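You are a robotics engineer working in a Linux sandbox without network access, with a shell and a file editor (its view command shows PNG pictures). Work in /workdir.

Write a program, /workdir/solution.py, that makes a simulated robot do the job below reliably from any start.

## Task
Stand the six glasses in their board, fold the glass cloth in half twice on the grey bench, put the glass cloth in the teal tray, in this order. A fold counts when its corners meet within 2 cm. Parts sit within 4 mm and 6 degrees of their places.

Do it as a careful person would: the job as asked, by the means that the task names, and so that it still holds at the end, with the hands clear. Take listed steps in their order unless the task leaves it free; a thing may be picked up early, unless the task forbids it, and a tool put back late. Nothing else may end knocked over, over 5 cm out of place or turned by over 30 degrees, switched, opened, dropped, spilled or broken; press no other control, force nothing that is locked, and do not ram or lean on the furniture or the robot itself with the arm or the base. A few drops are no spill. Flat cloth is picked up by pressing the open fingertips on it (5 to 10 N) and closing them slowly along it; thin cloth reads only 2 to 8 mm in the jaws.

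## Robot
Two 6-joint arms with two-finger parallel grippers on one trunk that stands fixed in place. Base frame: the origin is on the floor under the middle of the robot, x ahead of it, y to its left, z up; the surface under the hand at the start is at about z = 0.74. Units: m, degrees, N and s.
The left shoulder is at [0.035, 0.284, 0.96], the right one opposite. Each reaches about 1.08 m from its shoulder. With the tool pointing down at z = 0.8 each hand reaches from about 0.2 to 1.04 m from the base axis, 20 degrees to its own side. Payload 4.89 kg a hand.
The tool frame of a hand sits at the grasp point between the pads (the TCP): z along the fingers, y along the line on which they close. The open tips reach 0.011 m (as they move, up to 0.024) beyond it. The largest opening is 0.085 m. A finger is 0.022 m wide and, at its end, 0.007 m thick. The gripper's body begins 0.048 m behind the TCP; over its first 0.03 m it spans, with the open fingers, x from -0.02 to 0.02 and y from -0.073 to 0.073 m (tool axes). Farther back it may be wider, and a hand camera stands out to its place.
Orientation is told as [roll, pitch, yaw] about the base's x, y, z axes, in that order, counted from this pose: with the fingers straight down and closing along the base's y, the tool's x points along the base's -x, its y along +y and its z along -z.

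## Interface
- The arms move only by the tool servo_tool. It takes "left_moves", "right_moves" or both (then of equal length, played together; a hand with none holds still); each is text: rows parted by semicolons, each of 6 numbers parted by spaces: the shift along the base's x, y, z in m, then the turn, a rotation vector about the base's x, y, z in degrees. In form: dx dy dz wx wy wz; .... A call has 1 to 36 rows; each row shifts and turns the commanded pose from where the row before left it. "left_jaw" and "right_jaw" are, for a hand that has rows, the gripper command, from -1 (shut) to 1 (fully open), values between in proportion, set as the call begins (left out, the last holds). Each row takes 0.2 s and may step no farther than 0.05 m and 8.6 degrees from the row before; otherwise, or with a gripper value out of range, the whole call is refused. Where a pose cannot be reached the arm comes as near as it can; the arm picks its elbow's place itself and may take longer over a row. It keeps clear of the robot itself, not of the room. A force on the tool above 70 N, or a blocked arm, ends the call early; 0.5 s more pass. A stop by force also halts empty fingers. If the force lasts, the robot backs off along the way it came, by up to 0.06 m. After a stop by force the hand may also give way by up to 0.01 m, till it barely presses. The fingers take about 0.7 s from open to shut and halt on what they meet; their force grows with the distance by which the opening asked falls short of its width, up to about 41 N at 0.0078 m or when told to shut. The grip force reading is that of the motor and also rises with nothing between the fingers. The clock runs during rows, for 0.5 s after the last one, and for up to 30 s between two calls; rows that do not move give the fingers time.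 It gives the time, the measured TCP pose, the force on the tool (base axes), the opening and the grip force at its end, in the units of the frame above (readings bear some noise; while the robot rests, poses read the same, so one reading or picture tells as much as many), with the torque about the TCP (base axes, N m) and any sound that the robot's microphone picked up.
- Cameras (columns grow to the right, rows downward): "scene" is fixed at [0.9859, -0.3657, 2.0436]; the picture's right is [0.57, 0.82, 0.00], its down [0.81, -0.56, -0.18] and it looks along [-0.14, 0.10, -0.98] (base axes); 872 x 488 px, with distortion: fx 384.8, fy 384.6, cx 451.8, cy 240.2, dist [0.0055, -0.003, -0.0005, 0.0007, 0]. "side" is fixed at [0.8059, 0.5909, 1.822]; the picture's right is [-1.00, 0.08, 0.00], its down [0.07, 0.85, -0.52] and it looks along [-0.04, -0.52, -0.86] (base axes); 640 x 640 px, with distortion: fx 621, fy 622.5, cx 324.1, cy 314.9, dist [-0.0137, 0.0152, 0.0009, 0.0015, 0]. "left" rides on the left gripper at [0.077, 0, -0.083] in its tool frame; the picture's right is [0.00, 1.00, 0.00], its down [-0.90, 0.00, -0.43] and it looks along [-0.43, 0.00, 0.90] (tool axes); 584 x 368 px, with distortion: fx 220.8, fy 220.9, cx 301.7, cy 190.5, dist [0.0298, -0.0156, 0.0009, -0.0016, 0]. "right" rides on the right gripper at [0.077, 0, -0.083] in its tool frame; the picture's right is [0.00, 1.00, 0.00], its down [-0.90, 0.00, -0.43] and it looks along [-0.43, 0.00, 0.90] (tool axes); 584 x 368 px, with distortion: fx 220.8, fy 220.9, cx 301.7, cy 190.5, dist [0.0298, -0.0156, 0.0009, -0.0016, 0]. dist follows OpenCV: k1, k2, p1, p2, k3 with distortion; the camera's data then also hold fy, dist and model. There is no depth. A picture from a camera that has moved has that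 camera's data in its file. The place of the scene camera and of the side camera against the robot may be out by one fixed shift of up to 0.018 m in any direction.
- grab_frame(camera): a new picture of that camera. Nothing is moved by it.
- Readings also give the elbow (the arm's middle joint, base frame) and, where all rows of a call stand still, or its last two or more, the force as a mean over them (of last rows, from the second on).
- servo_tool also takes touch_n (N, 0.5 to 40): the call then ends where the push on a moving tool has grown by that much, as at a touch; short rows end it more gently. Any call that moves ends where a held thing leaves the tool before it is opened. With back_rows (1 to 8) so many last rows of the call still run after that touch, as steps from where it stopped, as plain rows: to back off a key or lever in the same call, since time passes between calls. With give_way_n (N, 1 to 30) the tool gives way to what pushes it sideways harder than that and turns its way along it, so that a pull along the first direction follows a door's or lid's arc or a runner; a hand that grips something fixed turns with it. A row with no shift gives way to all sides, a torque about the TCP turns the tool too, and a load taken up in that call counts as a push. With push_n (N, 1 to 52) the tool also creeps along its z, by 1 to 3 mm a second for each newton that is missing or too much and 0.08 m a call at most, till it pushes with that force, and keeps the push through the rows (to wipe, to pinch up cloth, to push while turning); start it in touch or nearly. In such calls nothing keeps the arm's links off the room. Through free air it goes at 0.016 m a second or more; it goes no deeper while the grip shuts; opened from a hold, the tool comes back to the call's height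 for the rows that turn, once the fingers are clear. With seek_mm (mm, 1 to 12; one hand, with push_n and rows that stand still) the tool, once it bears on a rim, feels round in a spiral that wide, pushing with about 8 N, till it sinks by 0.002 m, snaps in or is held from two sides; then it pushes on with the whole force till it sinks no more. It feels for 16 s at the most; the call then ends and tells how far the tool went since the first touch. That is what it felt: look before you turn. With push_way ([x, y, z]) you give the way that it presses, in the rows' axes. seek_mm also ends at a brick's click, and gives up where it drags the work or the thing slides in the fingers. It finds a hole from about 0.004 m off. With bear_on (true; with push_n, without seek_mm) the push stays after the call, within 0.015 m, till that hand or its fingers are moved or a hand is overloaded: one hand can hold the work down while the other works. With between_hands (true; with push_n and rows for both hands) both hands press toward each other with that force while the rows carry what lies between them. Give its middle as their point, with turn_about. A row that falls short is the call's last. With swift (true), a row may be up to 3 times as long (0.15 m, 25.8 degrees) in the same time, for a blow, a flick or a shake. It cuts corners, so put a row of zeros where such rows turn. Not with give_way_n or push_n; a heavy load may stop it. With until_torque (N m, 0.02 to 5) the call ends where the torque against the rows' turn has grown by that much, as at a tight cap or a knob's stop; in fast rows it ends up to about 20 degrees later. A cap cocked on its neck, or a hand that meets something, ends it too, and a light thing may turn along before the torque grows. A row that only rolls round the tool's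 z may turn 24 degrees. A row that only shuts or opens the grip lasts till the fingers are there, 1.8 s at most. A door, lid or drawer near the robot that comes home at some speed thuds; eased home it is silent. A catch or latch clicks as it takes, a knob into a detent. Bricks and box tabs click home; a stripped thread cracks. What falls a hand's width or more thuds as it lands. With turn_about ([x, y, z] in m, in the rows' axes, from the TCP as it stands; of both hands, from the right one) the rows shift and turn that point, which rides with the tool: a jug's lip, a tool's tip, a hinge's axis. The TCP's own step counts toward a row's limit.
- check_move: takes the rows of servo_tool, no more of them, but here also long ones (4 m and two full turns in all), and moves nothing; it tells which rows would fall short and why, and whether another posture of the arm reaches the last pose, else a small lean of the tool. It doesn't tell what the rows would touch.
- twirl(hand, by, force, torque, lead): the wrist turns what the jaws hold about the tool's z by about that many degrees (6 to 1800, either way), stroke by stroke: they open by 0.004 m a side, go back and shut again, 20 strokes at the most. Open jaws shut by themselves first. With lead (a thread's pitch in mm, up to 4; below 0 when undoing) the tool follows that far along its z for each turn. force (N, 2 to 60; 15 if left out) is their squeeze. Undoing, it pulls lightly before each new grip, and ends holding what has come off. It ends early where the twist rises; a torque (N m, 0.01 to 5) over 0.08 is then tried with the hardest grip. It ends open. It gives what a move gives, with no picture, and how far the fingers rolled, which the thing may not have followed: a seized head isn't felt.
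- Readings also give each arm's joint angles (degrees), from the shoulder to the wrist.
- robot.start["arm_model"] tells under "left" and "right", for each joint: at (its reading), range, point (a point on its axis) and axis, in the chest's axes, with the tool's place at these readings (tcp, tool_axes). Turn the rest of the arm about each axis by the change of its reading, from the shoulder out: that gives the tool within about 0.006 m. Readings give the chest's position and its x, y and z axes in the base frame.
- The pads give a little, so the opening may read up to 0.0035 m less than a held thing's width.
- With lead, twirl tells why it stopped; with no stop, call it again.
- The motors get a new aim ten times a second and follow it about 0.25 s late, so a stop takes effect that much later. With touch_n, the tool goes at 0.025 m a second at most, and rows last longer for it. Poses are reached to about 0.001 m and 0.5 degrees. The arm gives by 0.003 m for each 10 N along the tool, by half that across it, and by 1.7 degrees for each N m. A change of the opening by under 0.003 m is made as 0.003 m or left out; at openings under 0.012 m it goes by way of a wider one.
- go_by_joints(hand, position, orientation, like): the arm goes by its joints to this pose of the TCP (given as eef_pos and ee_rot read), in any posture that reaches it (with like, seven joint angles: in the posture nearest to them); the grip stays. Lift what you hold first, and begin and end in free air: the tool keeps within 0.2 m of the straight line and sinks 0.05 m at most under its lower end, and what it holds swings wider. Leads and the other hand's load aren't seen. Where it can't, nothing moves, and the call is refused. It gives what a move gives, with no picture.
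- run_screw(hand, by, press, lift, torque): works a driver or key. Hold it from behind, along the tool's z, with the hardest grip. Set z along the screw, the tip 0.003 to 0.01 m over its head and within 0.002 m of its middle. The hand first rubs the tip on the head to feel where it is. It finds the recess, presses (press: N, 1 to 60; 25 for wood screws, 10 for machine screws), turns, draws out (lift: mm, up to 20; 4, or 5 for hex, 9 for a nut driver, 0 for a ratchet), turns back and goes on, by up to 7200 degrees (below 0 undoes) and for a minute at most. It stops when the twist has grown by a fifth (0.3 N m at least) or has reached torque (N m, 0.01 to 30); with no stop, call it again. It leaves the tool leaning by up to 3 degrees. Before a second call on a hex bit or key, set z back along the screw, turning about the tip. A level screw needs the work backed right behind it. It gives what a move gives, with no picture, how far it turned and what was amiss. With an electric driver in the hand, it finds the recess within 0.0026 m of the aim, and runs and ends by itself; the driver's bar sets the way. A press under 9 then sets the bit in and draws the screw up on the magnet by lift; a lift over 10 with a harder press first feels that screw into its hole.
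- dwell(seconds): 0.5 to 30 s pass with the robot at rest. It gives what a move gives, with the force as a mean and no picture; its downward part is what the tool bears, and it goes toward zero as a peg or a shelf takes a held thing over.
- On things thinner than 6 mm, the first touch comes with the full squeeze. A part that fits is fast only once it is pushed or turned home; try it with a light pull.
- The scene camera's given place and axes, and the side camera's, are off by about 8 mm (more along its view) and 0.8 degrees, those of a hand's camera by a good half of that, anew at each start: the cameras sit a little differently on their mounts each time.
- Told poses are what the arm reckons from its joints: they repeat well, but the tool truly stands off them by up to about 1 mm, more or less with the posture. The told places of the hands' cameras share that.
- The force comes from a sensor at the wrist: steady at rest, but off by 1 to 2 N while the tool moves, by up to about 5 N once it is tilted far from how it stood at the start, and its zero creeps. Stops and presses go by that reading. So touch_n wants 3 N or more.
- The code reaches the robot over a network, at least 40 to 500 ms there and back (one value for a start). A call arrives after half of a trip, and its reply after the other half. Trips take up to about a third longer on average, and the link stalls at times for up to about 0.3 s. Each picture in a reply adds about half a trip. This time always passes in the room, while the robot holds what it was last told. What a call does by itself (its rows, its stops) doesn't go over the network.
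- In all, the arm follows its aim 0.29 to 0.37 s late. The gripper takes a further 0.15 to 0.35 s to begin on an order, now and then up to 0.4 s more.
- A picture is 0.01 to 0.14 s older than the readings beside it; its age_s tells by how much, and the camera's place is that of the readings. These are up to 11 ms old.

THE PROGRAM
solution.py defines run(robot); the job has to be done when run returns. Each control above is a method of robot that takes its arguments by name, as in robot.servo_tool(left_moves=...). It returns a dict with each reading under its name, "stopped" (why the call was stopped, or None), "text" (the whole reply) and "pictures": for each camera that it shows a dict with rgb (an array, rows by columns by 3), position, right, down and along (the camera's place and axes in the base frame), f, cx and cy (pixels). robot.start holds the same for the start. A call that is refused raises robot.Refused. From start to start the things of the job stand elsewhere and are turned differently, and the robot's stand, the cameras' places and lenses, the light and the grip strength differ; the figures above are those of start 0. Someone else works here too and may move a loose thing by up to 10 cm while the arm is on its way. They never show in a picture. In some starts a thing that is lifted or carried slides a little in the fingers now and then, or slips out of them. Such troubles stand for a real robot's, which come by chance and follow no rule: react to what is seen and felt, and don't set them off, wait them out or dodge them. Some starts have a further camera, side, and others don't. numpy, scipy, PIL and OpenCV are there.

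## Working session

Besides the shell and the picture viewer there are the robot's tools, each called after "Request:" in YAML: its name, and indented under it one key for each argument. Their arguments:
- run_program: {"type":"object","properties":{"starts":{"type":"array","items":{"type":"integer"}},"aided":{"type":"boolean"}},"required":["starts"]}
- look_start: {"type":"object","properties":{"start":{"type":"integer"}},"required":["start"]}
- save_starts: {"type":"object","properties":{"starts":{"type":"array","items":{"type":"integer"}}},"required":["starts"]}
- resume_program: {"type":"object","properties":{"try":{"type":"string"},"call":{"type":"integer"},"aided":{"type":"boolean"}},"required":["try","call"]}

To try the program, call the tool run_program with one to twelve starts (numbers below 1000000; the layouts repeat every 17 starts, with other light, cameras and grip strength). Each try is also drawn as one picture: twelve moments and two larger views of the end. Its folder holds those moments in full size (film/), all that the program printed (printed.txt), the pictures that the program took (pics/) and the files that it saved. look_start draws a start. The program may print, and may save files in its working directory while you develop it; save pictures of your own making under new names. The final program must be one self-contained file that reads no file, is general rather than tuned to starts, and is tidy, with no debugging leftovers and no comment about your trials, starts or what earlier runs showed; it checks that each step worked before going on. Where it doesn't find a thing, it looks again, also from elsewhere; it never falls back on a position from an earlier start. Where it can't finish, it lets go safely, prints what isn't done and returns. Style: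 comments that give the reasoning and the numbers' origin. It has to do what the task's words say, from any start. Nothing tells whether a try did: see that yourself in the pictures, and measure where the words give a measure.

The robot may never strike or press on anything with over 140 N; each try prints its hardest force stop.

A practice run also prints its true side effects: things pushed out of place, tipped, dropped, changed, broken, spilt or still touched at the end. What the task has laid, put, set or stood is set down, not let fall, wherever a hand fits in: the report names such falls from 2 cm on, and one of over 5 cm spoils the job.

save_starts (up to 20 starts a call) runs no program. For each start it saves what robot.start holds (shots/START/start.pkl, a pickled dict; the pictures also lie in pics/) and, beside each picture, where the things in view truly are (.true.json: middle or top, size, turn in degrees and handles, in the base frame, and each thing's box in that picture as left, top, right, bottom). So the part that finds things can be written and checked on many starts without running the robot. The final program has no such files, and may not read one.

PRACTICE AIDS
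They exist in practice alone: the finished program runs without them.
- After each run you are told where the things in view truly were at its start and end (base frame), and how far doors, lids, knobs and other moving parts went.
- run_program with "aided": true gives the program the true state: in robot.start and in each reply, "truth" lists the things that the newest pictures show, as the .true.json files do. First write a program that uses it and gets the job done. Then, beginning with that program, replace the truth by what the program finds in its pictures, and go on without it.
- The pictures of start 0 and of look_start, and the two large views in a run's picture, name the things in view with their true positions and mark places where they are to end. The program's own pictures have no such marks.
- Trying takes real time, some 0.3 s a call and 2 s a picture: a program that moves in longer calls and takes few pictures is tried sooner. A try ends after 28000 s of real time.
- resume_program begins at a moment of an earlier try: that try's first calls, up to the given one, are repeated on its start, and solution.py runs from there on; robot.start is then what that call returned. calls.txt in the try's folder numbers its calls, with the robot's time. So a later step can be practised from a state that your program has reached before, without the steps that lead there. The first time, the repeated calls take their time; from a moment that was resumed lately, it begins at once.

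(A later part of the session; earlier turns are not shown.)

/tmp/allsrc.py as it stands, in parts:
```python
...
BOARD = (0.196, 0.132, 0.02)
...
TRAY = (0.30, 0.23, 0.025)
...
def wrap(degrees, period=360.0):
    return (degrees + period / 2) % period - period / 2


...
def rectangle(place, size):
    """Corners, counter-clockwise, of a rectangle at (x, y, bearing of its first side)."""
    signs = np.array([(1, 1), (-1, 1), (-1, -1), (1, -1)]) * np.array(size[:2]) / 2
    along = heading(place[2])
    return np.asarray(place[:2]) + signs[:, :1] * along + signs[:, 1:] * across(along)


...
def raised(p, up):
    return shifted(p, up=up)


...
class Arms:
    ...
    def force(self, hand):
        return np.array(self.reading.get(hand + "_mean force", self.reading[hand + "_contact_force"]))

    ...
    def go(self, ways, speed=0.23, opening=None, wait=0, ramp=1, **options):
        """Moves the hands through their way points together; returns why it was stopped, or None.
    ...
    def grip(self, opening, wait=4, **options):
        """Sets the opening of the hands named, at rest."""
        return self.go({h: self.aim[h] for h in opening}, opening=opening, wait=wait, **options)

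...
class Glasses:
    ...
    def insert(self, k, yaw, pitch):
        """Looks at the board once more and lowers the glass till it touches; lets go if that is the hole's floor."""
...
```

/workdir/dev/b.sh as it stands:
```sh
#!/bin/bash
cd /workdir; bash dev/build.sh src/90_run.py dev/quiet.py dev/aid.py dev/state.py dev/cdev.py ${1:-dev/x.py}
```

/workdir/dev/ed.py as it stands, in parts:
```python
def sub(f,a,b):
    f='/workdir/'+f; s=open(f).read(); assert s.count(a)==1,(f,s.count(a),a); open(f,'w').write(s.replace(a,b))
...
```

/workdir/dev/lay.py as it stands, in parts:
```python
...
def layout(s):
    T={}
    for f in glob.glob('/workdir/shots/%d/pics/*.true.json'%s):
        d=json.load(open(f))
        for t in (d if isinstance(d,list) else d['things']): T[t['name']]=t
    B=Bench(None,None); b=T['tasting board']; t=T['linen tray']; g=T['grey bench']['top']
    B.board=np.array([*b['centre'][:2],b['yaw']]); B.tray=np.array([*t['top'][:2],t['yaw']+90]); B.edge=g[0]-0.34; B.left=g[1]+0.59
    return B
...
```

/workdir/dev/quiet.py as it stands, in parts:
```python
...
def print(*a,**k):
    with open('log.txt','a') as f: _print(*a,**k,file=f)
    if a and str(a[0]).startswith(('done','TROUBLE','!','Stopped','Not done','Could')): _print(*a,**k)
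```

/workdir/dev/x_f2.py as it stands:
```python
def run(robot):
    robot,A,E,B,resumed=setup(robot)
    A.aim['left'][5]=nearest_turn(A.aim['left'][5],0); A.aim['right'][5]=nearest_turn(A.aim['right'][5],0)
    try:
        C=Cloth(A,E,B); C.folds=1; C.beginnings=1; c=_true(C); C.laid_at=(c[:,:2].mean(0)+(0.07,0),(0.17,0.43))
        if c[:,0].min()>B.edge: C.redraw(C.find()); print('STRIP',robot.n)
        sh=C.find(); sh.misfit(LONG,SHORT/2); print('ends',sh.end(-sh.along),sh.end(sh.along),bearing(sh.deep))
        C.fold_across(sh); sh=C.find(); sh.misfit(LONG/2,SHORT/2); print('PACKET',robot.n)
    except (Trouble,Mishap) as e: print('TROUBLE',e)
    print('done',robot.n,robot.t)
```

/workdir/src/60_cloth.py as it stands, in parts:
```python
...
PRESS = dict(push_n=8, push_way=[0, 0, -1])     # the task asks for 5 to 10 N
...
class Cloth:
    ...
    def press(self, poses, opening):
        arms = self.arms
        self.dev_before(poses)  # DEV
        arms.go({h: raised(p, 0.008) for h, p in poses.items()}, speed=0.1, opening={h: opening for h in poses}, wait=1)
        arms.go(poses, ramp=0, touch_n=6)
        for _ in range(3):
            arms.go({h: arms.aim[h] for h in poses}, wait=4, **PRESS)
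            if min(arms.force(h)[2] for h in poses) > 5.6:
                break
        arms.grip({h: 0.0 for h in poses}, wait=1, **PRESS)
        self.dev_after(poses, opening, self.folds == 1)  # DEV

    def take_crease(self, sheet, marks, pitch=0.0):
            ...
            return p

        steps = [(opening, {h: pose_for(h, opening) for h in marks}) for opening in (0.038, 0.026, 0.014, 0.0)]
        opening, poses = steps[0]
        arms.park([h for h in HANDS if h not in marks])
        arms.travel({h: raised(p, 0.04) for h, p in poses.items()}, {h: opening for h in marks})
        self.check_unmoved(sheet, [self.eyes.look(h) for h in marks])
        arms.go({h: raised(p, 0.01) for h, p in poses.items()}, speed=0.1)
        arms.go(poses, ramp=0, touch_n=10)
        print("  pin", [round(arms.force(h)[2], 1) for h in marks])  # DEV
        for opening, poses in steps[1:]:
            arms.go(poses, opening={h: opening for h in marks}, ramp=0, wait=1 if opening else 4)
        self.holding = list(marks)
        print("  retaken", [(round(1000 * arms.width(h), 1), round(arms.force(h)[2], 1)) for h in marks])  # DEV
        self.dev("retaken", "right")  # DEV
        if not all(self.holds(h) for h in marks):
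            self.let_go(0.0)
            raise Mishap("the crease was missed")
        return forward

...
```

```bash
cd /workdir && sed -n 100,300p src/60_cloth.py
```

```text
        # Each hold is 4 to 5 cm inside its corner; across the weave the cloth gives by a few hundredths.
        span = self.hang_taut({"left": -90.0, "right": wrap(90 + backward)}, DIAGONAL - 0.11, DIAGONAL + 0.01)
        self.draw_on(span, 0.21, 0.05, 0.1)
        sheet = self.find()
        if edge := sheet.top_flap():
            self.spread(sheet, edge)

    def take_first(self, sheet, tips):
        """Pinches the first tip that the right hand can, or else anywhere; gives the hand's yaw against the hem.

        The ridge runs along a hem: one on the bias is springy, and slips from the fingers.
        """
        inner = sheet.grid.xy[sheet.inside > 0.02][::200]
        for spot, hems in itertools.chain(map(sheet.hold_at, tips), ((spot, [0.0]) for spot in inner)):
            for hem in sorted(hems, key=lambda hem: abs(wrap(hem, 180.0))):
                yaw = wrap(hem, 180.0)
                if self.pinch_pose("right", spot, yaw) is not None:
                    print("  corner", spot, "%.0f" % yaw)  # DEV
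                    self.arms.park(["left"])
                    self.pinch({"right": (spot, yaw)}, sheet)
                    return yaw - hem
        raise Mishap("the cloth cannot be reached")

    def draw_tail(self, sheet, backward):
        """Hangs the cloth from the right hand and trails it over the bench; gives it, its tip and how far that is."""
        arms, edge = self.arms, self.bench.edge
        # Drawn aslant toward the tray, the tail keeps off the glasses and the arms keep off each other.
        end = np.array([edge + 0.41, rectangle(self.bench.tray, TRAY)[:, 1].max() + 0.01])
        start = np.array([edge - 0.05, end[1] + 0.27])
        yaw = wrap(bearing(start - end) + backward)
        above = [self.tips("right", xy, DIAGONAL + 0.01, yaw) for xy in (sheet.middle, start)]
        self.carry({"right": [raised(arms.aim["right"], 0.08), *above, self.tips("right", start, 0.22, yaw)]}, 0.2)
        self.carry({"right": self.tips("right", end, 0.22, yaw)}, 0.16)
        self.dev("tail")  # DEV
        expected = end + 0.3 * unit(start - end)
        tail = Sheet(self.bench, [self.eyes.look_at("left", at(expected, TOP), 0.35, 0.0)], expected)
        tip = tail.outline[np.argmax(np.linalg.norm(tail.outline - end, axis=1))]
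        print("  tail", tip, "%.0f length %.3f" % (tail.angle_at(tip, 0.05), norm(tip - end)))  # DEV
        return tail, tip, norm(tip - end)

    def drop_tail(self, tip):
        """Puts the held end down where there is room, as far from the tip as it can without dragging that."""
        arms, grid = self.arms, self.bench.grid
        held = self.fingertips("right")[:2]
        score = np.minimum(self.room(), 0.06) - 0.3 * np.linalg.norm(grid.xy - held, axis=2)
        spot = grid.peak(score * (np.linalg.norm(grid.xy - tip, axis=2) < norm(held - tip) + 0.06) + 1.0 * (self.room() > 0.04))
        arms.park(["left"])
        self.carry({"right": [self.tips("right", spot, height, arms.aim["right"][5]) for height in (0.12, 0.02)]}, 0.18)
        self.let_go(0.0)
        self.laid_at = (spot + tip) / 2, (abs(spot - tip)[0] + 0.08, 0.3)

    def spread(self, sheet, edge=None):
        """Hangs the cloth by the corners of a long edge and lays it down open."""
        self.pinch(self.facing([sheet.hold_at(tip)[0] for tip in edge or sheet.long_edge()]), sheet)
        span = self.hang_taut({"left": -90.0, "right": 90.0}, LONG - 0.1, LONG)
        self.draw_on(span, 0.25, 0.05, LONG / 2)

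    def fold_along(self, sheet):
        """Lifts the open cloth by its long middle line, so that its halves hang together, and lays it down."""
        self.dev("line", line=sheet.middle_line())  # DEV
        self.pinch(self.facing(sheet.middle_line()), sheet, off_line=np.zeros(2))
        self.folds, self.redraws, self.goes, self.beginnings = 1, 0, 0, self.beginnings + 1
        self.lay_folded()

    def fold_across(self, sheet):
        """Takes the strip's right end by its middle and turns it over onto the left end."""
        arms = self.arms
        along, yaw = sheet.along, bearing(sheet.deep)
        self.take_end(sheet)
        self.folds, self.redraws, self.crease = 2, 0, -along
        start, goal = self.fingertips("right"), at(sheet.end(along) - HELD * along, TOP + 0.018)
        way = []
        for part in np.linspace(0.0, 1.0, 21)[1:]:
            # Up and down at nearly 45 degrees the cloth hangs plumb: it neither pulls nor slides on itself.
            point = start + part * (goal - start) + (0.0, 0.0, min(0.15, 0.34 * part, 0.34 * (1 - part)))
            way.append(self.tips("right", point, point[2] - TOP, yaw, (45 - 75 * part) * along))
        self.carry({"right": way[:10]}, 0.12)  # DEV
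        self.dev("apex", "right")  # DEV
        way = way[10:]  # DEV
        self.carry({"right": way}, 0.12)
        self.dev("over", "right")  # DEV
        self.let_go(0.025 * along)
        self.laid_at = sheet.middle + LONG / 4 * along, (SHORT / 2, LONG / 2)

    def take_end(self, sheet):
        """Gets a finger under the corner that overhangs the bench, runs it along to the end's middle, and shuts.

        A pinch from above would often leave the lower layer behind.
        """
        arms = self.arms
        along, deep = sheet.along, sheet.deep
        middle = sheet.end(-along) + 0.022 * along
        corner = middle - (middle[0] - self.bench.edge + 0.019) / deep[0] * deep

        def lower_tip(xy, height):
            return placed(at(xy, TOP + height), (0.0, -0.02, tip_reach(0.04)), bearing(deep), 45 * along)

        arms.park(["left"])
        arms.travel({"right": lower_tip(corner - 0.02 * along, 0.04)}, {"right": OPEN})
        self.check_unmoved(sheet, [self.eyes.look("right")])
        arms.go({"right": [lower_tip(corner - 0.02 * along, -0.016), lower_tip(corner, -0.016)]}, speed=0.08, wait=1)
        self.dev("beside", "right")  # DEV
        arms.grip({"right": 0.04})
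        self.dev("under", "right")  # DEV
        arms.go({"right": lower_tip(corner, 0.009)}, speed=0.05, wait=1)
        self.dev("raised", "right")  # DEV
        arms.go({"right": lower_tip(middle, 0.009)}, speed=0.04, wait=1)
        self.dev("slid", "right")  # DEV
        arms.grip({"right": 0.0}, wait=6)
        print("  end %.1f mm" % (1000 * arms.width("right")))  # DEV
        self.dev("shut", "right")  # DEV
        self.holding = ["right"]

    def redraw(self, sheet):
        """Hangs a fold that lies askew by its crease once more, which lets the layers fall even."""
        self.redraws += 1
        half = sheet.length / 2 - 0.035 if self.folds == 1 else HALF_SPAN
        forward = self.take_crease(sheet, {h: SIDE[h] * half for h in HANDS}, 8.0 * (self.folds == 2))
        self.lay_folded(-0.25 * LONG / (3 - self.folds) * forward)

    def lay_folded(self, back=(0.0, 0.0)):
        """Lifts the crease that both hands hold, turns it square to the bench's edge and draws the cloth on.

        back is a shift on the way up, for a crease that is peeled off the bench toward the robot.
        """
        arms = self.arms
        self.crease = heading(0.0)
        held = {h: self.fingertips(h)[:2] + back for h in HANDS}
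        middle, between = (held["left"] + held["right"]) / 2, held["left"] - held["right"]
        hang, half_width = (SHORT / 2, LONG / 2) if self.folds == 1 else (LONG / 2, SHORT / 4)

        def pose_at(hand, turn):
            yaw = arms.aim[hand][5] + turn
            xy = middle + SIDE[hand] * norm(between) / 2 * heading(bearing(between) + turn)
            return self.tips(hand, xy, hang + 0.02, yaw, pitch_of(arms.aim[hand]) * heading(yaw))

        turns = np.linspace(0.0, wrap(90 - bearing(between)), 10)
        ways = {h: [pose_at(h, turn) for turn in turns] for h in HANDS}
        self.carry({h: way[0] for h, way in ways.items()}, 0.15)
        self.dev("hung")  # DEV
        if abs(turns[-1]) > 10:
            self.carry(ways, 0.1)
        # The fingers hold 2 cm of each half. The strip's holds are 3 cm inside its ends, with any pleat drawn out.
        if self.folds == 1:
            self.draw_on(max(norm(between) + 0.002, LONG - 0.07), hang - 0.02, -0.026, half_width, roll=30.0, slants=[10])
        else:
            # The packet needs room to be taken again and to swing round to the tray.
            self.draw_on(norm(between), hang - 0.02, 0.05, half_width, ahead=0.025, liked=self.bench.tray[1] + 0.46)

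    def lay_in_tray(self, sheet):
        """Takes the packet by its crease and trails it over the tray's rim, which keeps the layers even."""
        self.bench.check_tray()
        forward = self.take_crease(sheet, {"right": 0.0})
        poses, way = self.way_to_tray(self.fingertips("right")[:2], forward)
        self.carry({"right": poses}, 0.12, 2)
        self.dev("laid")  # DEV
        self.let_go(0.012 * way)
        self.laid_at = self.bench.tray[:2], (LONG / 2, SHORT / 2)

    def way_to_tray(self, start, forward):
        """The poses that trail the packet into the tray over its near end, and the way in which it enters."""
        tray = self.bench.tray
        way = heading(wrap(tray[2], 180.0))
        # The packet follows the hand like a trailer 0.1 m long, which cuts corners: so the hand swings out wide.
        marks = [start, tray[:2] - (TRAY[0] / 2 + 0.07) * way - 0.03 * across(way),
                 tray[:2] - 0.08 * way - 0.015 * across(way), tray[:2] + 0.088 * way]
        behind, poses = start - 0.1 * forward, []
        for point in np.vstack([np.linspace(a, b, 13)[1:] for a, b in zip(marks, marks[1:])]):
            lead = unit(point - behind)
            behind = point - 0.1 * lead
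            height = min(0.07, 0.03 + norm(point - start), LOW + TRAY_FLOOR - TOP + 0.45 * norm(point - marks[-1]))
            yaw = nearest_turn(bearing(lead) + 90, (poses[-1] if poses else self.arms.aim["right"])[5])
            poses.append(self.tips("right", point, height, yaw))
        return poses, way

    # ------------------------------------------------------------ seeing

    def find(self):
        """Looks at the cloth from straight above where it was laid, or else wherever it is."""
        arms, bench = self.arms, self.bench
        for farther in (0.0, 0.04, 0.06, 0.08, 0.14):
            if self.laid_at is None:
                patch = largest_patch(bench.cloth_map(bench.overview(HANDS), bench.grid, TOP + 0.01)[0] > 0.5)
                if patch.sum() * bench.grid.cell ** 2 < 0.004:
                    continue
                cells = bench.grid.xy[patch]
                self.laid_at = (cells.min(0) + cells.max(0)) / 2, np.ptp(cells, axis=0)
            (middle, size), self.laid_at = self.laid_at, None
            # Between the picture's top and the fingers a camera sees about as deep as it is high.
            distance, wide = max(0.28, size[0] + 0.08) + farther, size[1] > 0.3
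            # Each hand looks at the end that it will take, so that the errors of its arm cancel.
            poses = {h: self.eyes.viewpoint(h, at(middle + [0.0, 0.16 * SIDE[h]], TOP), distance, 0.0) for h in HANDS}
            if wide and all(p is not None for p in poses.values()):
                arms.travel(poses, {h: OPEN for h in HANDS})
                views = [self.eyes.look(h) for h in HANDS]
            else:
                arms.park(["left"])
                views = [self.eyes.look_at("right", at(middle, TOP), distance, 0.0)]
            try:
                sheet = Sheet(bench, views, middle, (0.003 if wide else 0.007) + (TRAY_FLOOR - TOP) * bench.in_tray(middle))
            except Mishap:
```

Request:
resume_program:
  try: "053_start75"
  call: 248
  aided: true

```text
start 75: the program ran to its end; ended at 473 s after 16 calls; force stops 0; side effects: none; picture: runs/059_start75/film.png
truly, at the start (base frame, m): tasting board middle [0.876, 0.242, 0.75], turned 19.0 degrees; tasting glass middle [0.677, 0.318, 0.77], turned -43.0 degrees; tasting glass middle [0.755, 0.432, 0.77], turned -142.0 degrees; tasting glass middle [0.616, 0.231, 0.77], turned 120.0 degrees; tasting glass middle [0.513, 0.418, 0.77], turned -33.0 degrees; tasting glass middle [0.603, 0.341, 0.77], turned -2.0 degrees; tasting glass middle [0.559, 0.116, 0.77], turned 153.0 degrees; glass cloth middle [0.673, -0.078, 0.76], its own corners [[0.639, 0.025, 0.749], [0.738, -0.01, 0.742], [0.674, -0.071, 0.792], [0.599, -0.199, 0.741]], 25% lying open; grey bench top [0.78, 0.0, 0.74], turned -90.0 degrees; linen tray top [0.757, -0.401, 0.744], turned -101.0 degrees; teal tray middle [0.757, -0.401, 0.752], turned -101.0 degrees
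truly, at the end (base frame, m): tasting board middle [0.876, 0.243, 0.75], turned 19.0 degrees; tasting glass middle [0.926, 0.294, 0.776], turned -43.0 degrees; tasting glass middle [0.947, 0.233, 0.776], turned -142.0 degrees; tasting glass middle [0.885, 0.213, 0.776], turned 117.0 degrees; tasting glass middle [0.805, 0.252, 0.776], turned -34.0 degrees; tasting glass middle [0.866, 0.272, 0.776], turned -2.0 degrees; tasting glass middle [0.826, 0.192, 0.776], turned 153.0 degrees; glass cloth middle [0.549, 0.016, 0.742], its own corners [[0.482, -0.2, 0.743], [0.482, -0.198, 0.741], [0.474, 0.228, 0.741], [0.474, 0.228, 0.744]], 50% lying open; grey bench top [0.78, 0.0, 0.74], turned -90.0 degrees; linen tray top [0.757, -0.401, 0.744], turned -101.0 degrees; teal tray middle [0.757, -0.401, 0.752], turned -101.0 degrees
TROUBLE the crease was missed
done 16 472.7
```

```bash
cd /workdir && cat runs/059_start75/log.txt; ls runs/059_start75/pics; cat dev/last.py
```

```text
[5 t=457 real=7] found gaps [ 0 -1  2]@[ 0.491 -0.199] [0 0 3]@[0.493 0.238] open 0.51 top 0.75 
  pin [np.float64(-0.1), np.float64(0.1)]
  retaken [(0.0, np.float64(-0.3)), (2.2, np.float64(2.8))]
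[14 t=469 real=37] retaken gaps [ 0 -3  2]@[ 0.483 -0.201] [0 0 3]@[0.482 0.231] open 0.5 top 0.752 
TROUBLE the crease was missed
done 16 472.7
291_right.json
291_right.png
292_scene.json
292_scene.png
293_scene.json
293_scene.png
295_left.json
295_left.png
296_right.json
296_right.png
298_left.json
298_left.png
299_right.json
299_right.png
305_right.json
305_right.png
"""montage of the last hand pictures of the newest run"""
import cv2,numpy as np,glob,sys,os
d=sorted(glob.glob('/workdir/runs/*'))[-1] if len(sys.argv)<3 else glob.glob('/workdir/runs/'+sys.argv[2])[0]
F=[f for f in sorted(glob.glob(d+'/pics/*.png')) if 'scene' not in f and 'side' not in f]
n=sys.argv[1]; F=F[-int(n):] if n.isdigit() else [F[int(k)] for k in n.split(',')]
print([os.path.basename(f) for f in F])
ims=[cv2.resize(np.clip(255*(cv2.imread(f)[140:368,170:430]/255.)**0.6*1.15,0,255).astype(np.uint8),None,fx=2,fy=2,interpolation=cv2.INTER_CUBIC) for f in F]
c=min(len(ims),2 if len(ims)<=4 else 3); ims+=[ims[0]*0]*(-len(ims)%c)
cv2.imwrite('/workdir/pics/a.png',np.vstack([np.hstack(ims[i:i+c]) for i in range(0,len(ims),c)]))
```

```bash
cd /workdir && cat dev/ed.py && python3 - <<'E'
import sys; sys.path.insert(0,'dev')
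from ed import *
sub('src/60_cloth.py','''        arms.go(poses, ramp=0, touch_n=10)
        print("  pin", [round(arms.force(h)[2], 1) for h in marks])  # DEV
        for opening, poses in steps[1:]:
            arms.go(poses, opening={h: opening for h in marks}, ramp=0, wait=1 if opening else 4)
''','''        arms.go(poses, ramp=0, touch_n=6)
        self.bear_down(marks)
        lower = {h: arms.aim[h][2] - p[2] for h, p in poses.items()}
        print("  pin", [(round(arms.force(h)[2], 1), round(1000 * lower[h], 1)) for h in marks])  # DEV
        for opening, poses in steps[1:]:
            arms.go({h: raised(p, lower[h] + 0.0006) for h, p in poses.items()}, opening={h: opening for h in marks},
                    ramp=0, wait=1 if opening else 4)
''')
sub('src/60_cloth.py','''        for _ in range(3):
            arms.go({h: arms.aim[h] for h in poses}, wait=4, **PRESS)
            if min(arms.force(h)[2] for h in poses) > 5.6:
                break
        arms.grip({h: 0.0 for h in poses}, wait=1, **PRESS)
        self.dev_after(poses, opening, self.folds == 1)  # DEV
''','''        self.bear_down(poses)
        arms.grip({h: 0.0 for h in poses}, wait=1, **PRESS)
        self.dev_after(poses, opening, self.folds == 1)  # DEV

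    def bear_down(self, hands):
        """A touch stops both hands, so each then feels its own way down onto the cloth."""
        for _ in range(3):
            self.arms.go({h: self.arms.aim[h] for h in hands}, wait=4, **PRESS)
            if min(self.arms.force(h)[2] for h in hands) > 5.6:
                break
''')
E
bash dev/b.sh dev/x_f2.py
```

```text
def sub(f,a,b):
    f='/workdir/'+f; s=open(f).read(); assert s.count(a)==1,(f,s.count(a),a); open(f,'w').write(s.replace(a,b))
def between(f,a,b,new):
    f='/workdir/'+f; s=open(f).read(); i=s.index(a); j=s.index(b,i) if b else len(s); open(f,'w').write(s[:i]+new+s[j:])
```

Request:
resume_program:
  try: "053_start75"
  call: 248
  aided: true

```text
start 75: the program ran to its end; ended at 526 s after 48 calls; force stops 0; side effects: none; picture: runs/060_start75/film.png
truly, at the start (base frame, m): tasting board middle [0.876, 0.242, 0.75], turned 19.0 degrees; tasting glass middle [0.677, 0.318, 0.77], turned -43.0 degrees; tasting glass middle [0.755, 0.432, 0.77], turned -142.0 degrees; tasting glass middle [0.616, 0.231, 0.77], turned 120.0 degrees; tasting glass middle [0.513, 0.418, 0.77], turned -33.0 degrees; tasting glass middle [0.603, 0.341, 0.77], turned -2.0 degrees; tasting glass middle [0.559, 0.116, 0.77], turned 153.0 degrees; glass cloth middle [0.673, -0.078, 0.76], its own corners [[0.639, 0.025, 0.749], [0.738, -0.01, 0.742], [0.674, -0.071, 0.792], [0.599, -0.199, 0.741]], 25% lying open; grey bench top [0.78, 0.0, 0.74], turned -90.0 degrees; linen tray top [0.757, -0.401, 0.744], turned -101.0 degrees; teal tray middle [0.757, -0.401, 0.752], turned -101.0 degrees
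truly, at the end (base frame, m): tasting board middle [0.876, 0.243, 0.75], turned 19.0 degrees; tasting glass middle [0.926, 0.294, 0.776], turned -43.0 degrees; tasting glass middle [0.947, 0.233, 0.776], turned -142.0 degrees; tasting glass middle [0.885, 0.213, 0.776], turned 117.0 degrees; tasting glass middle [0.805, 0.252, 0.776], turned -34.0 degrees; tasting glass middle [0.866, 0.272, 0.776], turned -2.0 degrees; tasting glass middle [0.826, 0.192, 0.776], turned 153.0 degrees; glass cloth middle [0.541, 0.094, 0.748], its own corners [[0.54, 0.204, 0.749], [0.542, 0.203, 0.751], [0.475, 0.217, 0.741], [0.492, 0.222, 0.743]], 28% lying open; grey bench top [0.78, 0.0, 0.74], turned -90.0 degrees; linen tray top [0.757, -0.401, 0.744], turned -101.0 degrees
done 48 526.0
```

```bash
cd /workdir && cat runs/060_start75/log.txt; ls runs/060_start75/pics | grep png | tr '\n' ' '
```

```text
[5 t=457 real=8] found gaps [ 0 -1  2]@[ 0.491 -0.199] [0 0 3]@[0.493 0.238] open 0.51 top 0.75 
  pin [(np.float64(6.6), np.float64(-2.8)), (np.float64(6.5), np.float64(-2.4))]
  retaken [(2.5, np.float64(4.2)), (6.1, np.float64(4.3))]
[15 t=471 real=56] retaken gaps [ 0 -1  2]@[ 0.489 -0.196] [5 2 3]@[0.495 0.241] open 0.49 top 0.755 
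[17 t=474 real=68] hung gaps [-9  2  0]@[ 0.561 -0.192] [-57 -14  32]@[0.494 0.226] open 0.15 top 0.919 
  lane y -0.030 inside -0.026 room 0.056 slant 10
[21 t=484 real=99] drawn gaps [2 6 2]@[ 0.412 -0.212] [17  3  2]@[0.503 0.214] open 0.5 top 0.765 
STRIP 23
[26 t=492 real=114] found gaps [2 5 2]@[ 0.412 -0.212] [17  3  3]@[0.502 0.214] open 0.51 top 0.761 
  oversize [-7. -4. -1.  0.  0.  2.  5.  3. -2.] [-5. -3.  0.  0.  3.  4.  5.  3.  3.  2.  2.  1. -2. -2.  0.]
ends [ 0.4818 -0.2289] [0.5508 0.1994] -9.427253723144531
  moved? gone 0.0 come 107.0 cm2
[31 t=500 real=123] beside gaps [2 5 2]@[ 0.412 -0.212] [17  3  3]@[0.502 0.214] open 0.51 top 0.761 
[33 t=503 real=127] under gaps [2 3 0]@[ 0.411 -0.21 ] [17  3  3]@[0.502 0.214] open 0.51 top 0.761 
[35 t=504 real=133] raised gaps [ 0 -4  1]@[ 0.416 -0.205] [17  3  3]@[0.502 0.214] open 0.5 top 0.769 
[37 t=508 real=140] slid gaps [0 4 4]@[ 0.473 -0.218] [16  5  3]@[0.492 0.209] open 0.49 top 0.776 
  end 2.9 mm
[39 t=510 real=147] shut gaps [ 2 -4  2]@[ 0.474 -0.206] [16  5  3]@[0.492 0.209] open 0.49 top 0.782 
[41 t=514 real=165] apex gaps [ 3 -2  5]@[ 0.506 -0.009] [16  5  3]@[0.492 0.209] open 0.3 top 0.939 
[43 t=518 real=177] over gaps [4 2 6]@[0.538 0.189] [17  5  3]@[0.492 0.222] open 0.27 top 0.794 
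[48 t=526 real=189] found x[ 28  30 -37 -20] y[-8 -8  6 11] z[ 3  5 -5 -3] 3D 69 2D 68 at [0.512 0.212 0.746] open 0.28 top 0.786 
  oversize [10. 11. 12. 15. 14. 10.  5.  5.  3.] [19. 23. 26. 26. 25. 22. 19. 19. 19. 22. 22. 20. 17.  4.  3.]
PACKET 48
done 48 526.0
291_right.png 292_scene.png 293_scene.png 295_left.png 296_right.png 298_left.png 299_right.png 306_right.png 308_scene.png 312_scene.png 316_left.png 317_right.png 320_right.png 322_right.png 324_right.png 326_right.png 328_right.png 331_right.png 333_right.png 335_right.png 340_right.png 
```

```bash
cd /workdir && python3 dev/last.py -9,-8,-7,-6,-5,-4,-3,-2,-1
```

```text
['320_right.png', '322_right.png', '324_right.png', '326_right.png', '328_right.png', '331_right.png', '333_right.png', '335_right.png', '340_right.png']
```

View /workdir/pics/a.png

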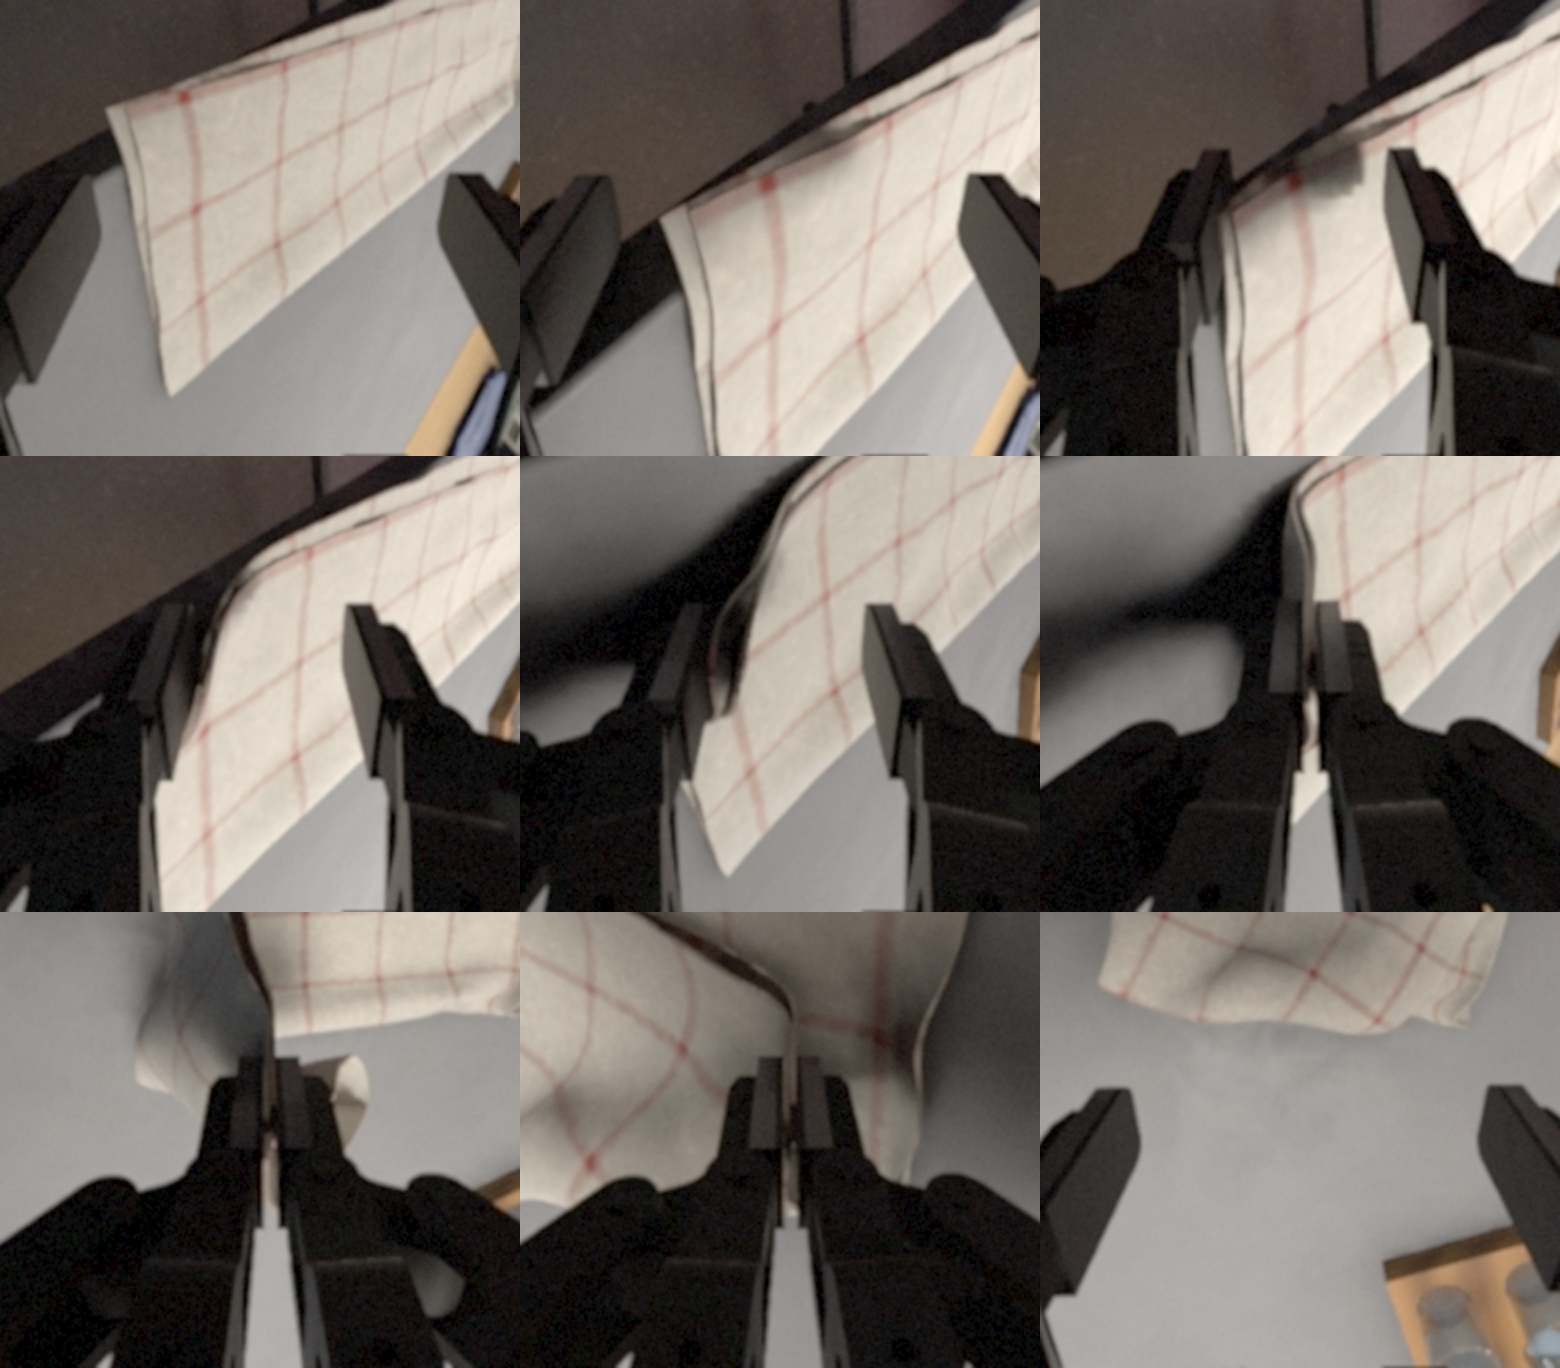

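```bash
cd /workdir && python3 - <<'E'
import cv2,numpy as np
d='runs/060_start75/pics/'
ims=[cv2.resize(cv2.imread(d+f+'_right.png')[0:300,120:480],None,fx=1.4,fy=1.4) for f in ('333','335','340')]
cv2.imwrite('pics/a.png',np.hstack(ims))
E
```

```text
(no output)
```

View /workdir/pics/a.png

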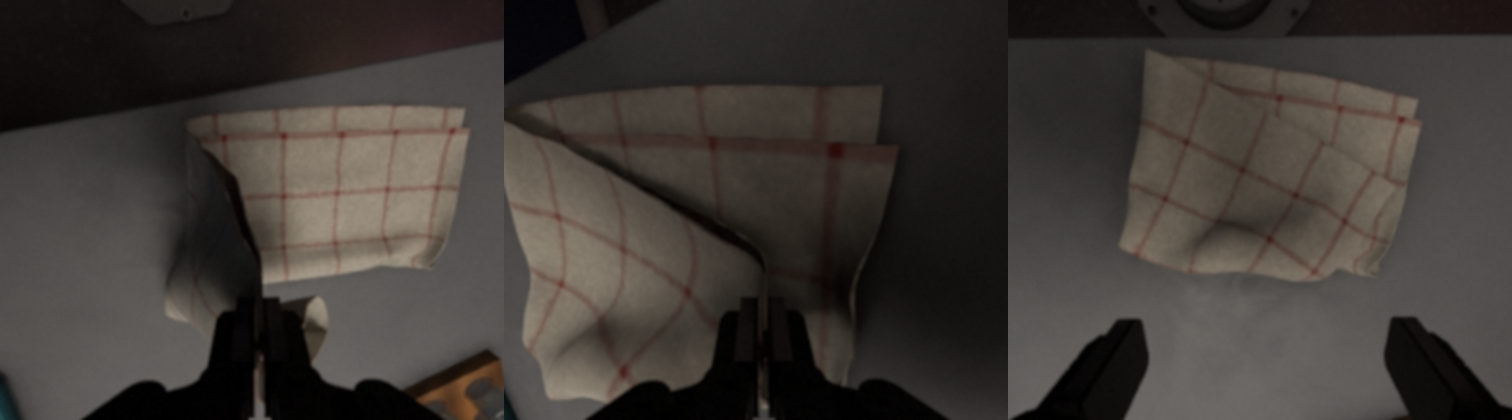

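```bash
cd /workdir && cat dev/lay.py; python3 dev/lay.py; cat src/30_bench.py | sed -n 1,206p
```

```text
import sys; sys.path.insert(0,'/workdir/dev')
from lib import *
import json,glob
def layout(s):
    T={}
    for f in glob.glob('/workdir/shots/%d/pics/*.true.json'%s):
        d=json.load(open(f))
        for t in (d if isinstance(d,list) else d['things']): T[t['name']]=t
    B=Bench(None,None); b=T['tasting board']; t=T['linen tray']; g=T['grey bench']['top']
    B.board=np.array([*b['centre'][:2],b['yaw']]); B.tray=np.array([*t['top'][:2],t['yaw']+90]); B.edge=g[0]-0.34; B.left=g[1]+0.59
    return B
if __name__=='__main__':
  ims=[]
  for s in range(17):
    B=layout(s); C=Cloth(None,None,B)
    print(s,'edge %.2f'%B.edge,'W',np.round(C.lane(0.261,0.28),3),'flat',np.round(C.lane(0.216,0.3),3),'tail',np.round(C.lane(0.1,0.33),3))
    R=C.room()>0; im=np.dstack([R*200]*3).astype(np.uint8)[35:240,10:400]; im=np.ascontiguousarray(im[::-1,::-1]); cv2.putText(im,str(s),(5,20),0,0.6,(0,255,255),2); ims.append(im)
  ims+=[ims[0]*0]*3
  cv2.imwrite('/workdir/pics/m.png',np.vstack([np.hstack(ims[i:i+4]) for i in range(0,20,4)]))


# ---------------------------------------------------------------- what is on the bench

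def box_vertices(place, size):
    corners = rectangle(place, size)
    return np.vstack([at(corners, TOP), at(corners, TOP + size[2])])


def holes_of(place):
    along = heading(place[2])
    return [place[:2] + HOLE_PITCH * (i * along + j * across(along)) for i in (-1, 0, 1) for j in (-0.5, 0.5)]


def circle(radius):
    return radius * np.array([heading(a) for a in range(0, 360, 12)])


def wooden(view):
    return view.yellow


def teal(view):
    return -view.red


def glassy(view):
    return -view.yellow


def fit_board(views, guess, reaches=(16, 8, 4, 3)):
    return fit_outline(views, lambda p: box_vertices(p, BOARD), guess, (0.02, 0.02, 8.0), wooden, 0.2, reaches)


def glass_vertices(middle, lean=(0.0, 0.0), part=1.0):
    """A glass, or that part of it next to the rim, as a cone: by its middle and the way its mouth leans."""
    cone = np.vstack([at(circle(RIM_RADIUS), GLASS_HEIGHT / 2),
                      at(circle(RIM_RADIUS + part * (FOOT_RADIUS - RIM_RADIUS)), GLASS_HEIGHT * (0.5 - part))])
    return middle + swing(-np.asarray(lean)).apply(cone)


def fit_rim(views, xy, foot=TOP, span=0.0):
    """A standing glass within span of xy, by its top quarter: lower down the wall mirrors the bench."""
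    collar = glass_vertices((0.0, 0.0, foot + GLASS_HEIGHT / 2), part=0.25)
    xy = xy + best_shift(views, collar + at(xy, 0.0), glassy, span)[1][:2]
    return fit_outline(views, lambda p: collar + at(p, 0.0), xy, (0.02, 0.02), glassy, 0.03, (5, 3))


class Bench:
    """Where the bench's edges, the board and the tray are, and maps of what lies between them."""

    def __init__(self, arms, eyes):
        self.arms, self.eyes = arms, eyes
        self.grid = Grid((0.25, -0.85), (1.35, 0.8), 0.004)
        self.edge = self.left = self.board = self.tray = None

    def survey(self):
        """The first look round: finds the furniture, then how each camera truly sits on its mount."""
        views = []
        for aside in (0.28, 0.18, 0.38):
            views += self.overview(HANDS, aside)
            if self.find_edges(views) and self.find_board(views) and self.find_tray(views):
                break
        else:
            raise Trouble("the bench, the board and the tray were not all found")
        self.arms.park(["left"])
        self.tray = self.calibrate("right", views, self.tray, TRAY, teal, 0.3)
        self.arms.park(["right"])
        self.board = self.calibrate("left", views, self.board, BOARD, wooden, 0.2)
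        self.find_edges(views)

    def overview(self, hands, aside=0.28):
        """Pictures from 0.45 m up, each hand over its own half of the bench, near and far."""
        views = []
        for x in (0.57, 0.9):
            self.arms.travel({h: self.eyes.viewpoint(h, (x, aside * SIDE[h], TOP), 0.45, 0.0, (12.0, 0.0))
                              for h in hands}, {h: OPEN for h in hands})
            views += [self.eyes.look(h) for h in hands]
        return views

    def calibrate(self, hand, overviews, place, size, tint_of, distance):
        """Fits a camera's mount and a box's place together, to views of the box from all round."""
        views = [view for view in overviews if view.hand == hand]

        def body(numbers):
            self.eyes.mount[hand] = numbers[3:]
            for view in views:
                view.set_mount(numbers[3:])
            return box_vertices(numbers[:3], size)

        for _ in range(2):
            for farther, yaw in ((1.0, 80.0), (1.5, 10.0), (1.1, -40.0), (1.0, -110.0)):
                views.append(self.eyes.look_at(hand, at(place, TOP + size[2]), distance * farther, yaw))
            # The description gives a hand's camera 4 to 5 mm and about half a degree of error.
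            numbers, share = fit_outline(views, body, np.r_[place, np.zeros(6)],
                                         [0.02, 0.02, 8.0] + [0.004] * 3 + [0.008] * 3, tint_of, 0.2, (16, 8, 4, 3))
            print("calibrated", hand, numbers, share)  # DEV
            if share > 0.7:
                return numbers[:3]
            views = self.overview([hand])
            place = self.find_rectangle(views, tint_of, size)
            if place is None:
                break
        raise Trouble("the %s camera could not be calibrated" % hand)

    def find_edges(self, views):
        """The bench's near and left edges: where the dark floor ends. The robot stands square to it."""
        light, seen = self.grid.mosaic(views, lambda v: v.light, TOP, lambda v: v.unhidden)
        x, y = self.grid.xy[:, 0, 0], self.grid.xy[0, :, 1]
        seen = ndimage.minimum_filter(seen, 7)

        def strongest(axis, sign, ticks, strip):
            slope = np.where(seen, sign * ndimage.gaussian_filter(light, 1.0, order=(1 - axis, axis)), 0.0)
            profile = np.median(np.compress(strip, slope, 1 - axis), 1 - axis) * (ticks > 0.3) * (ticks < 0.75)
            k = int(np.argmax(profile))
            if profile[k] < 0.015:
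                return None
            # The light top bleeds into the dark floor by about 7 mm.
            return float(np.average(ticks[k - 2:k + 3], weights=np.maximum(profile[k - 2:k + 3], 0.0))) + 0.007 * sign

        self.edge = strongest(0, 1, x, np.abs(y) < 0.4) or self.edge
        if self.edge is not None:
            self.left = strongest(1, -1, y, (x > self.edge + 0.05) & (x < self.edge + 0.45)) or self.left
        return self.edge is not None and self.left is not None

    def top(self, margin=0.0, grid=None):
        """The cells of the bench top."""
        middle = (self.edge + BENCH[0] / 2, self.left - BENCH[1] / 2, 0.0)
        return (grid or self.grid).fill(rectangle(middle, np.array(BENCH) - 2 * margin))

    def find_rectangle(self, views, tint_of, size):
        """The place of a box that is strongly tinted and has none of that tint round it, or None."""
        evidence, seen = self.grid.mosaic(views, lambda v: np.clip(tint_of(v) / 0.1 - 3, -1, 1), TOP + size[2])
        evidence = np.where(self.top() & seen, evidence, -1.0)
        stamp = Grid((-0.224, -0.224), (0.226, 0.226), self.grid.cell)
        best = (0.0, None)
        for angle in range(-90, 90, 3):
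            inside = stamp.fill(rectangle((0, 0, angle), size))
            ring = stamp.fill(rectangle((0, 0, angle), np.array(size) + 0.05)) & ~inside
            score = cv2.filter2D(evidence, -1, (inside / inside.sum() - ring / ring.sum()) / 2)
            if score.max() > best[0]:
                best = (score.max(), np.r_[self.grid.peak(score), angle])
        print("rectangle %.2f" % best[0])  # DEV
        # 1 is a perfect match; bare bench gives 0, and the board with all its glasses 0.3 to 0.5.
        if best[0] < 0.15:
            return None
        return fit_outline(views, lambda p: box_vertices(p, size), best[1], (0.02, 0.02, 8.0), tint_of, 0.2, (8, 4))[0]

    def find_board(self, views):
        self.board = self.find_rectangle(views, wooden, BOARD)
        return self.board is not None

    def find_tray(self, views):
        self.tray = self.find_rectangle(views, teal, TRAY)
        return self.tray is not None

    def check_tray(self):
        """Looks at the tray again, as it may have been moved."""
        view = self.eyes.look_at("right", at(self.tray, TOP), 0.36, 0.0)
        place, share = fit_outline([view], lambda p: box_vertices(p, TRAY), self.tray, (0.02, 0.02, 8.0), teal, 0.2, (16, 8, 4))
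        print("  tray", place - self.tray, share)  # DEV
        if share < 0.6:
            place = self.find_rectangle([view] + self.overview(["right"]), teal, TRAY)
        if place is None:
            raise Trouble("the tray was not found")
        self.tray = place

    def in_tray(self, points):
        """The share of the points that lie within the tray."""
        return np.mean(self.grid.read(self.grid.fill(rectangle(self.tray, TRAY)), points) > 0.5)

    def glass_spots(self, views):
        """Places on the bench that are bluer than what is round them, as a glass is; the clearest first."""
        def bluish(view):
            return np.clip(-view.yellow, -0.01, 0.1) * (ndimage.minimum_filter(view.red, 7) > -0.25)

        # The tray and the wall behind it are bluish too, so the search ends there.
        tint = self.grid.mosaic(views, bluish, TOP + 0.04)[0] * self.top(-0.01) * (self.grid.xy[..., 1] > self.tray[1])
        score = ndimage.gaussian_filter(tint, 2.5) - ndimage.gaussian_filter(tint, 8.0)
        spots = []
        # From straight above a glass scores only about 0.02; bare bench stays under 0.007.
        while score.max() > 0.009 and len(spots) < 12:
            spots.append(self.grid.peak(score))
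            score[np.linalg.norm(self.grid.xy - spots[-1], axis=2) < 0.045] = 0.0
        return spots

    def cloth_map(self, views, grid, z):
        """How much each cell looks like cloth (0 to 1), and which cells were seen."""
        def creamy(view):
            # Where the picture is burnt out the tint is lost; nothing but the cloth is that light.
            return np.maximum(np.clip(view.yellow / 0.115, 0.0, 1.0), (view.rgb.max(2) > 248) & (view.light > 1.2))

        likeness, seen = grid.mosaic(views, creamy, z)
        beside_board = ~grid.fill(rectangle(self.board, np.array(BOARD) + 0.03))
        # Cloth may hang a little over the bench's near edge; the floor that is seen there is dim.
        on_top = self.top(0.002, grid)
        overhanging = (self.top(-0.04, grid) & (grid.xy[..., 0] < self.edge + 0.004)
                       & (grid.mosaic(views, lambda view: view.light, z)[0] > 0.7))
        return likeness * (on_top | overhanging) * beside_board, seen | ~on_top


def largest_patch(mask):
    labels, count = ndimage.label(mask)
    if not count:
        return mask
    return ndimage.binary_fill_holes(labels == 1 + np.argmax(np.bincount(labels.ravel())[1:]))Traceback (most recent call last):
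  File "/workdir/dev/lay.py", line 16, in <module>
    print(s,'edge %.2f'%B.edge,'W',np.round(C.lane(0.261,0.28),3),'flat',np.round(C.lane(0.216,0.3),3),'tail',np.round(C.lane(0.1,0.33),3))
                                            ~~~~~~^^^^^^^^^^^^
TypeError: Cloth.lane() missing 2 required positional arguments: 'margin' and 'half_width'
```

```bash
cd /workdir && cat > dev/lay2.py <<'E'
import sys; sys.path.insert(0,'/workdir/dev')
from lay import *
for s in range(17):
    B=layout(s); t=rectangle(B.tray,TRAY); b=rectangle(B.board,BOARD)
    print(s,'edge %.2f left %.2f right %.2f | tray x %.3f..%.3f y %.2f..%.2f yaw %.0f | board x %.3f y %.2f..%.2f'%(B.edge,B.left,B.left-1.18,t[:,0].min()-B.edge,t[:,0].max()-B.edge,t[:,1].min(),t[:,1].max(),wrap(B.tray[2],180),b[:,0].min()-B.edge,b[:,1].min(),b[:,1].max()))
E
python3 dev/lay2.py
```

```text
0 edge 0.49 left 0.44 right -0.74 | tray x 0.076..0.388 y -0.55..-0.31 yaw -3 | board x 0.287 y 0.06..0.27
1 edge 0.44 left 0.44 right -0.74 | tray x 0.151..0.455 y -0.59..-0.35 yaw 1 | board x 0.321 y -0.08..0.13
2 edge 0.44 left 0.64 right -0.54 | tray x 0.091..0.457 y -0.48..-0.15 yaw -23 | board x 0.277 y 0.24..0.44
3 edge 0.54 left 0.54 right -0.64 | tray x 0.132..0.494 y -0.53..-0.21 yaw 21 | board x 0.264 y 0.30..0.48
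4 edge 0.54 left 0.54 right -0.64 | tray x 0.093..0.447 y -0.59..-0.29 yaw 17 | board x 0.219 y 0.20..0.41
5 edge 0.49 left 0.49 right -0.69 | tray x 0.167..0.479 y -0.57..-0.32 yaw -3 | board x 0.243 y 0.22..0.45
6 edge 0.44 left 0.49 right -0.69 | tray x 0.039..0.383 y -0.56..-0.27 yaw -13 | board x 0.282 y 0.13..0.35
7 edge 0.44 left 0.59 right -0.59 | tray x 0.148..0.486 y -0.54..-0.26 yaw -11 | board x 0.322 y 0.15..0.34
8 edge 0.59 left 0.54 right -0.64 | tray x 0.077..0.381 y -0.46..-0.23 yaw -1 | board x 0.417 y 0.10..0.31
9 edge 0.49 left 0.44 right -0.74 | tray x 0.125..0.491 y -0.67..-0.34 yaw 23 | board x 0.356 y 0.09..0.25
10 edge 0.44 left 0.44 right -0.74 | tray x 0.037..0.369 y -0.69..-0.41 yaw 9 | board x 0.331 y 0.02..0.22
11 edge 0.54 left 0.59 right -0.59 | tray x 0.043..0.375 y -0.54..-0.26 yaw -9 | board x 0.267 y 0.11..0.28
12 edge 0.44 left 0.44 right -0.74 | tray x 0.122..0.484 y -0.68..-0.35 yaw 21 | board x 0.252 y 0.16..0.37
13 edge 0.44 left 0.59 right -0.59 | tray x 0.162..0.504 y -0.55..-0.26 yaw -12 | board x 0.199 y 0.24..0.38
14 edge 0.49 left 0.54 right -0.64 | tray x 0.159..0.471 y -0.60..-0.35 yaw -3 | board x 0.285 y 0.00..0.24
15 edge 0.59 left 0.64 right -0.54 | tray x 0.085..0.411 y -0.41..-0.14 yaw -7 | board x 0.344 y 0.24..0.41
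16 edge 0.54 left 0.44 right -0.74 | tray x 0.034..0.334 y -0.60..-0.37 yaw 0 | board x 0.275 y -0.06..0.16
```

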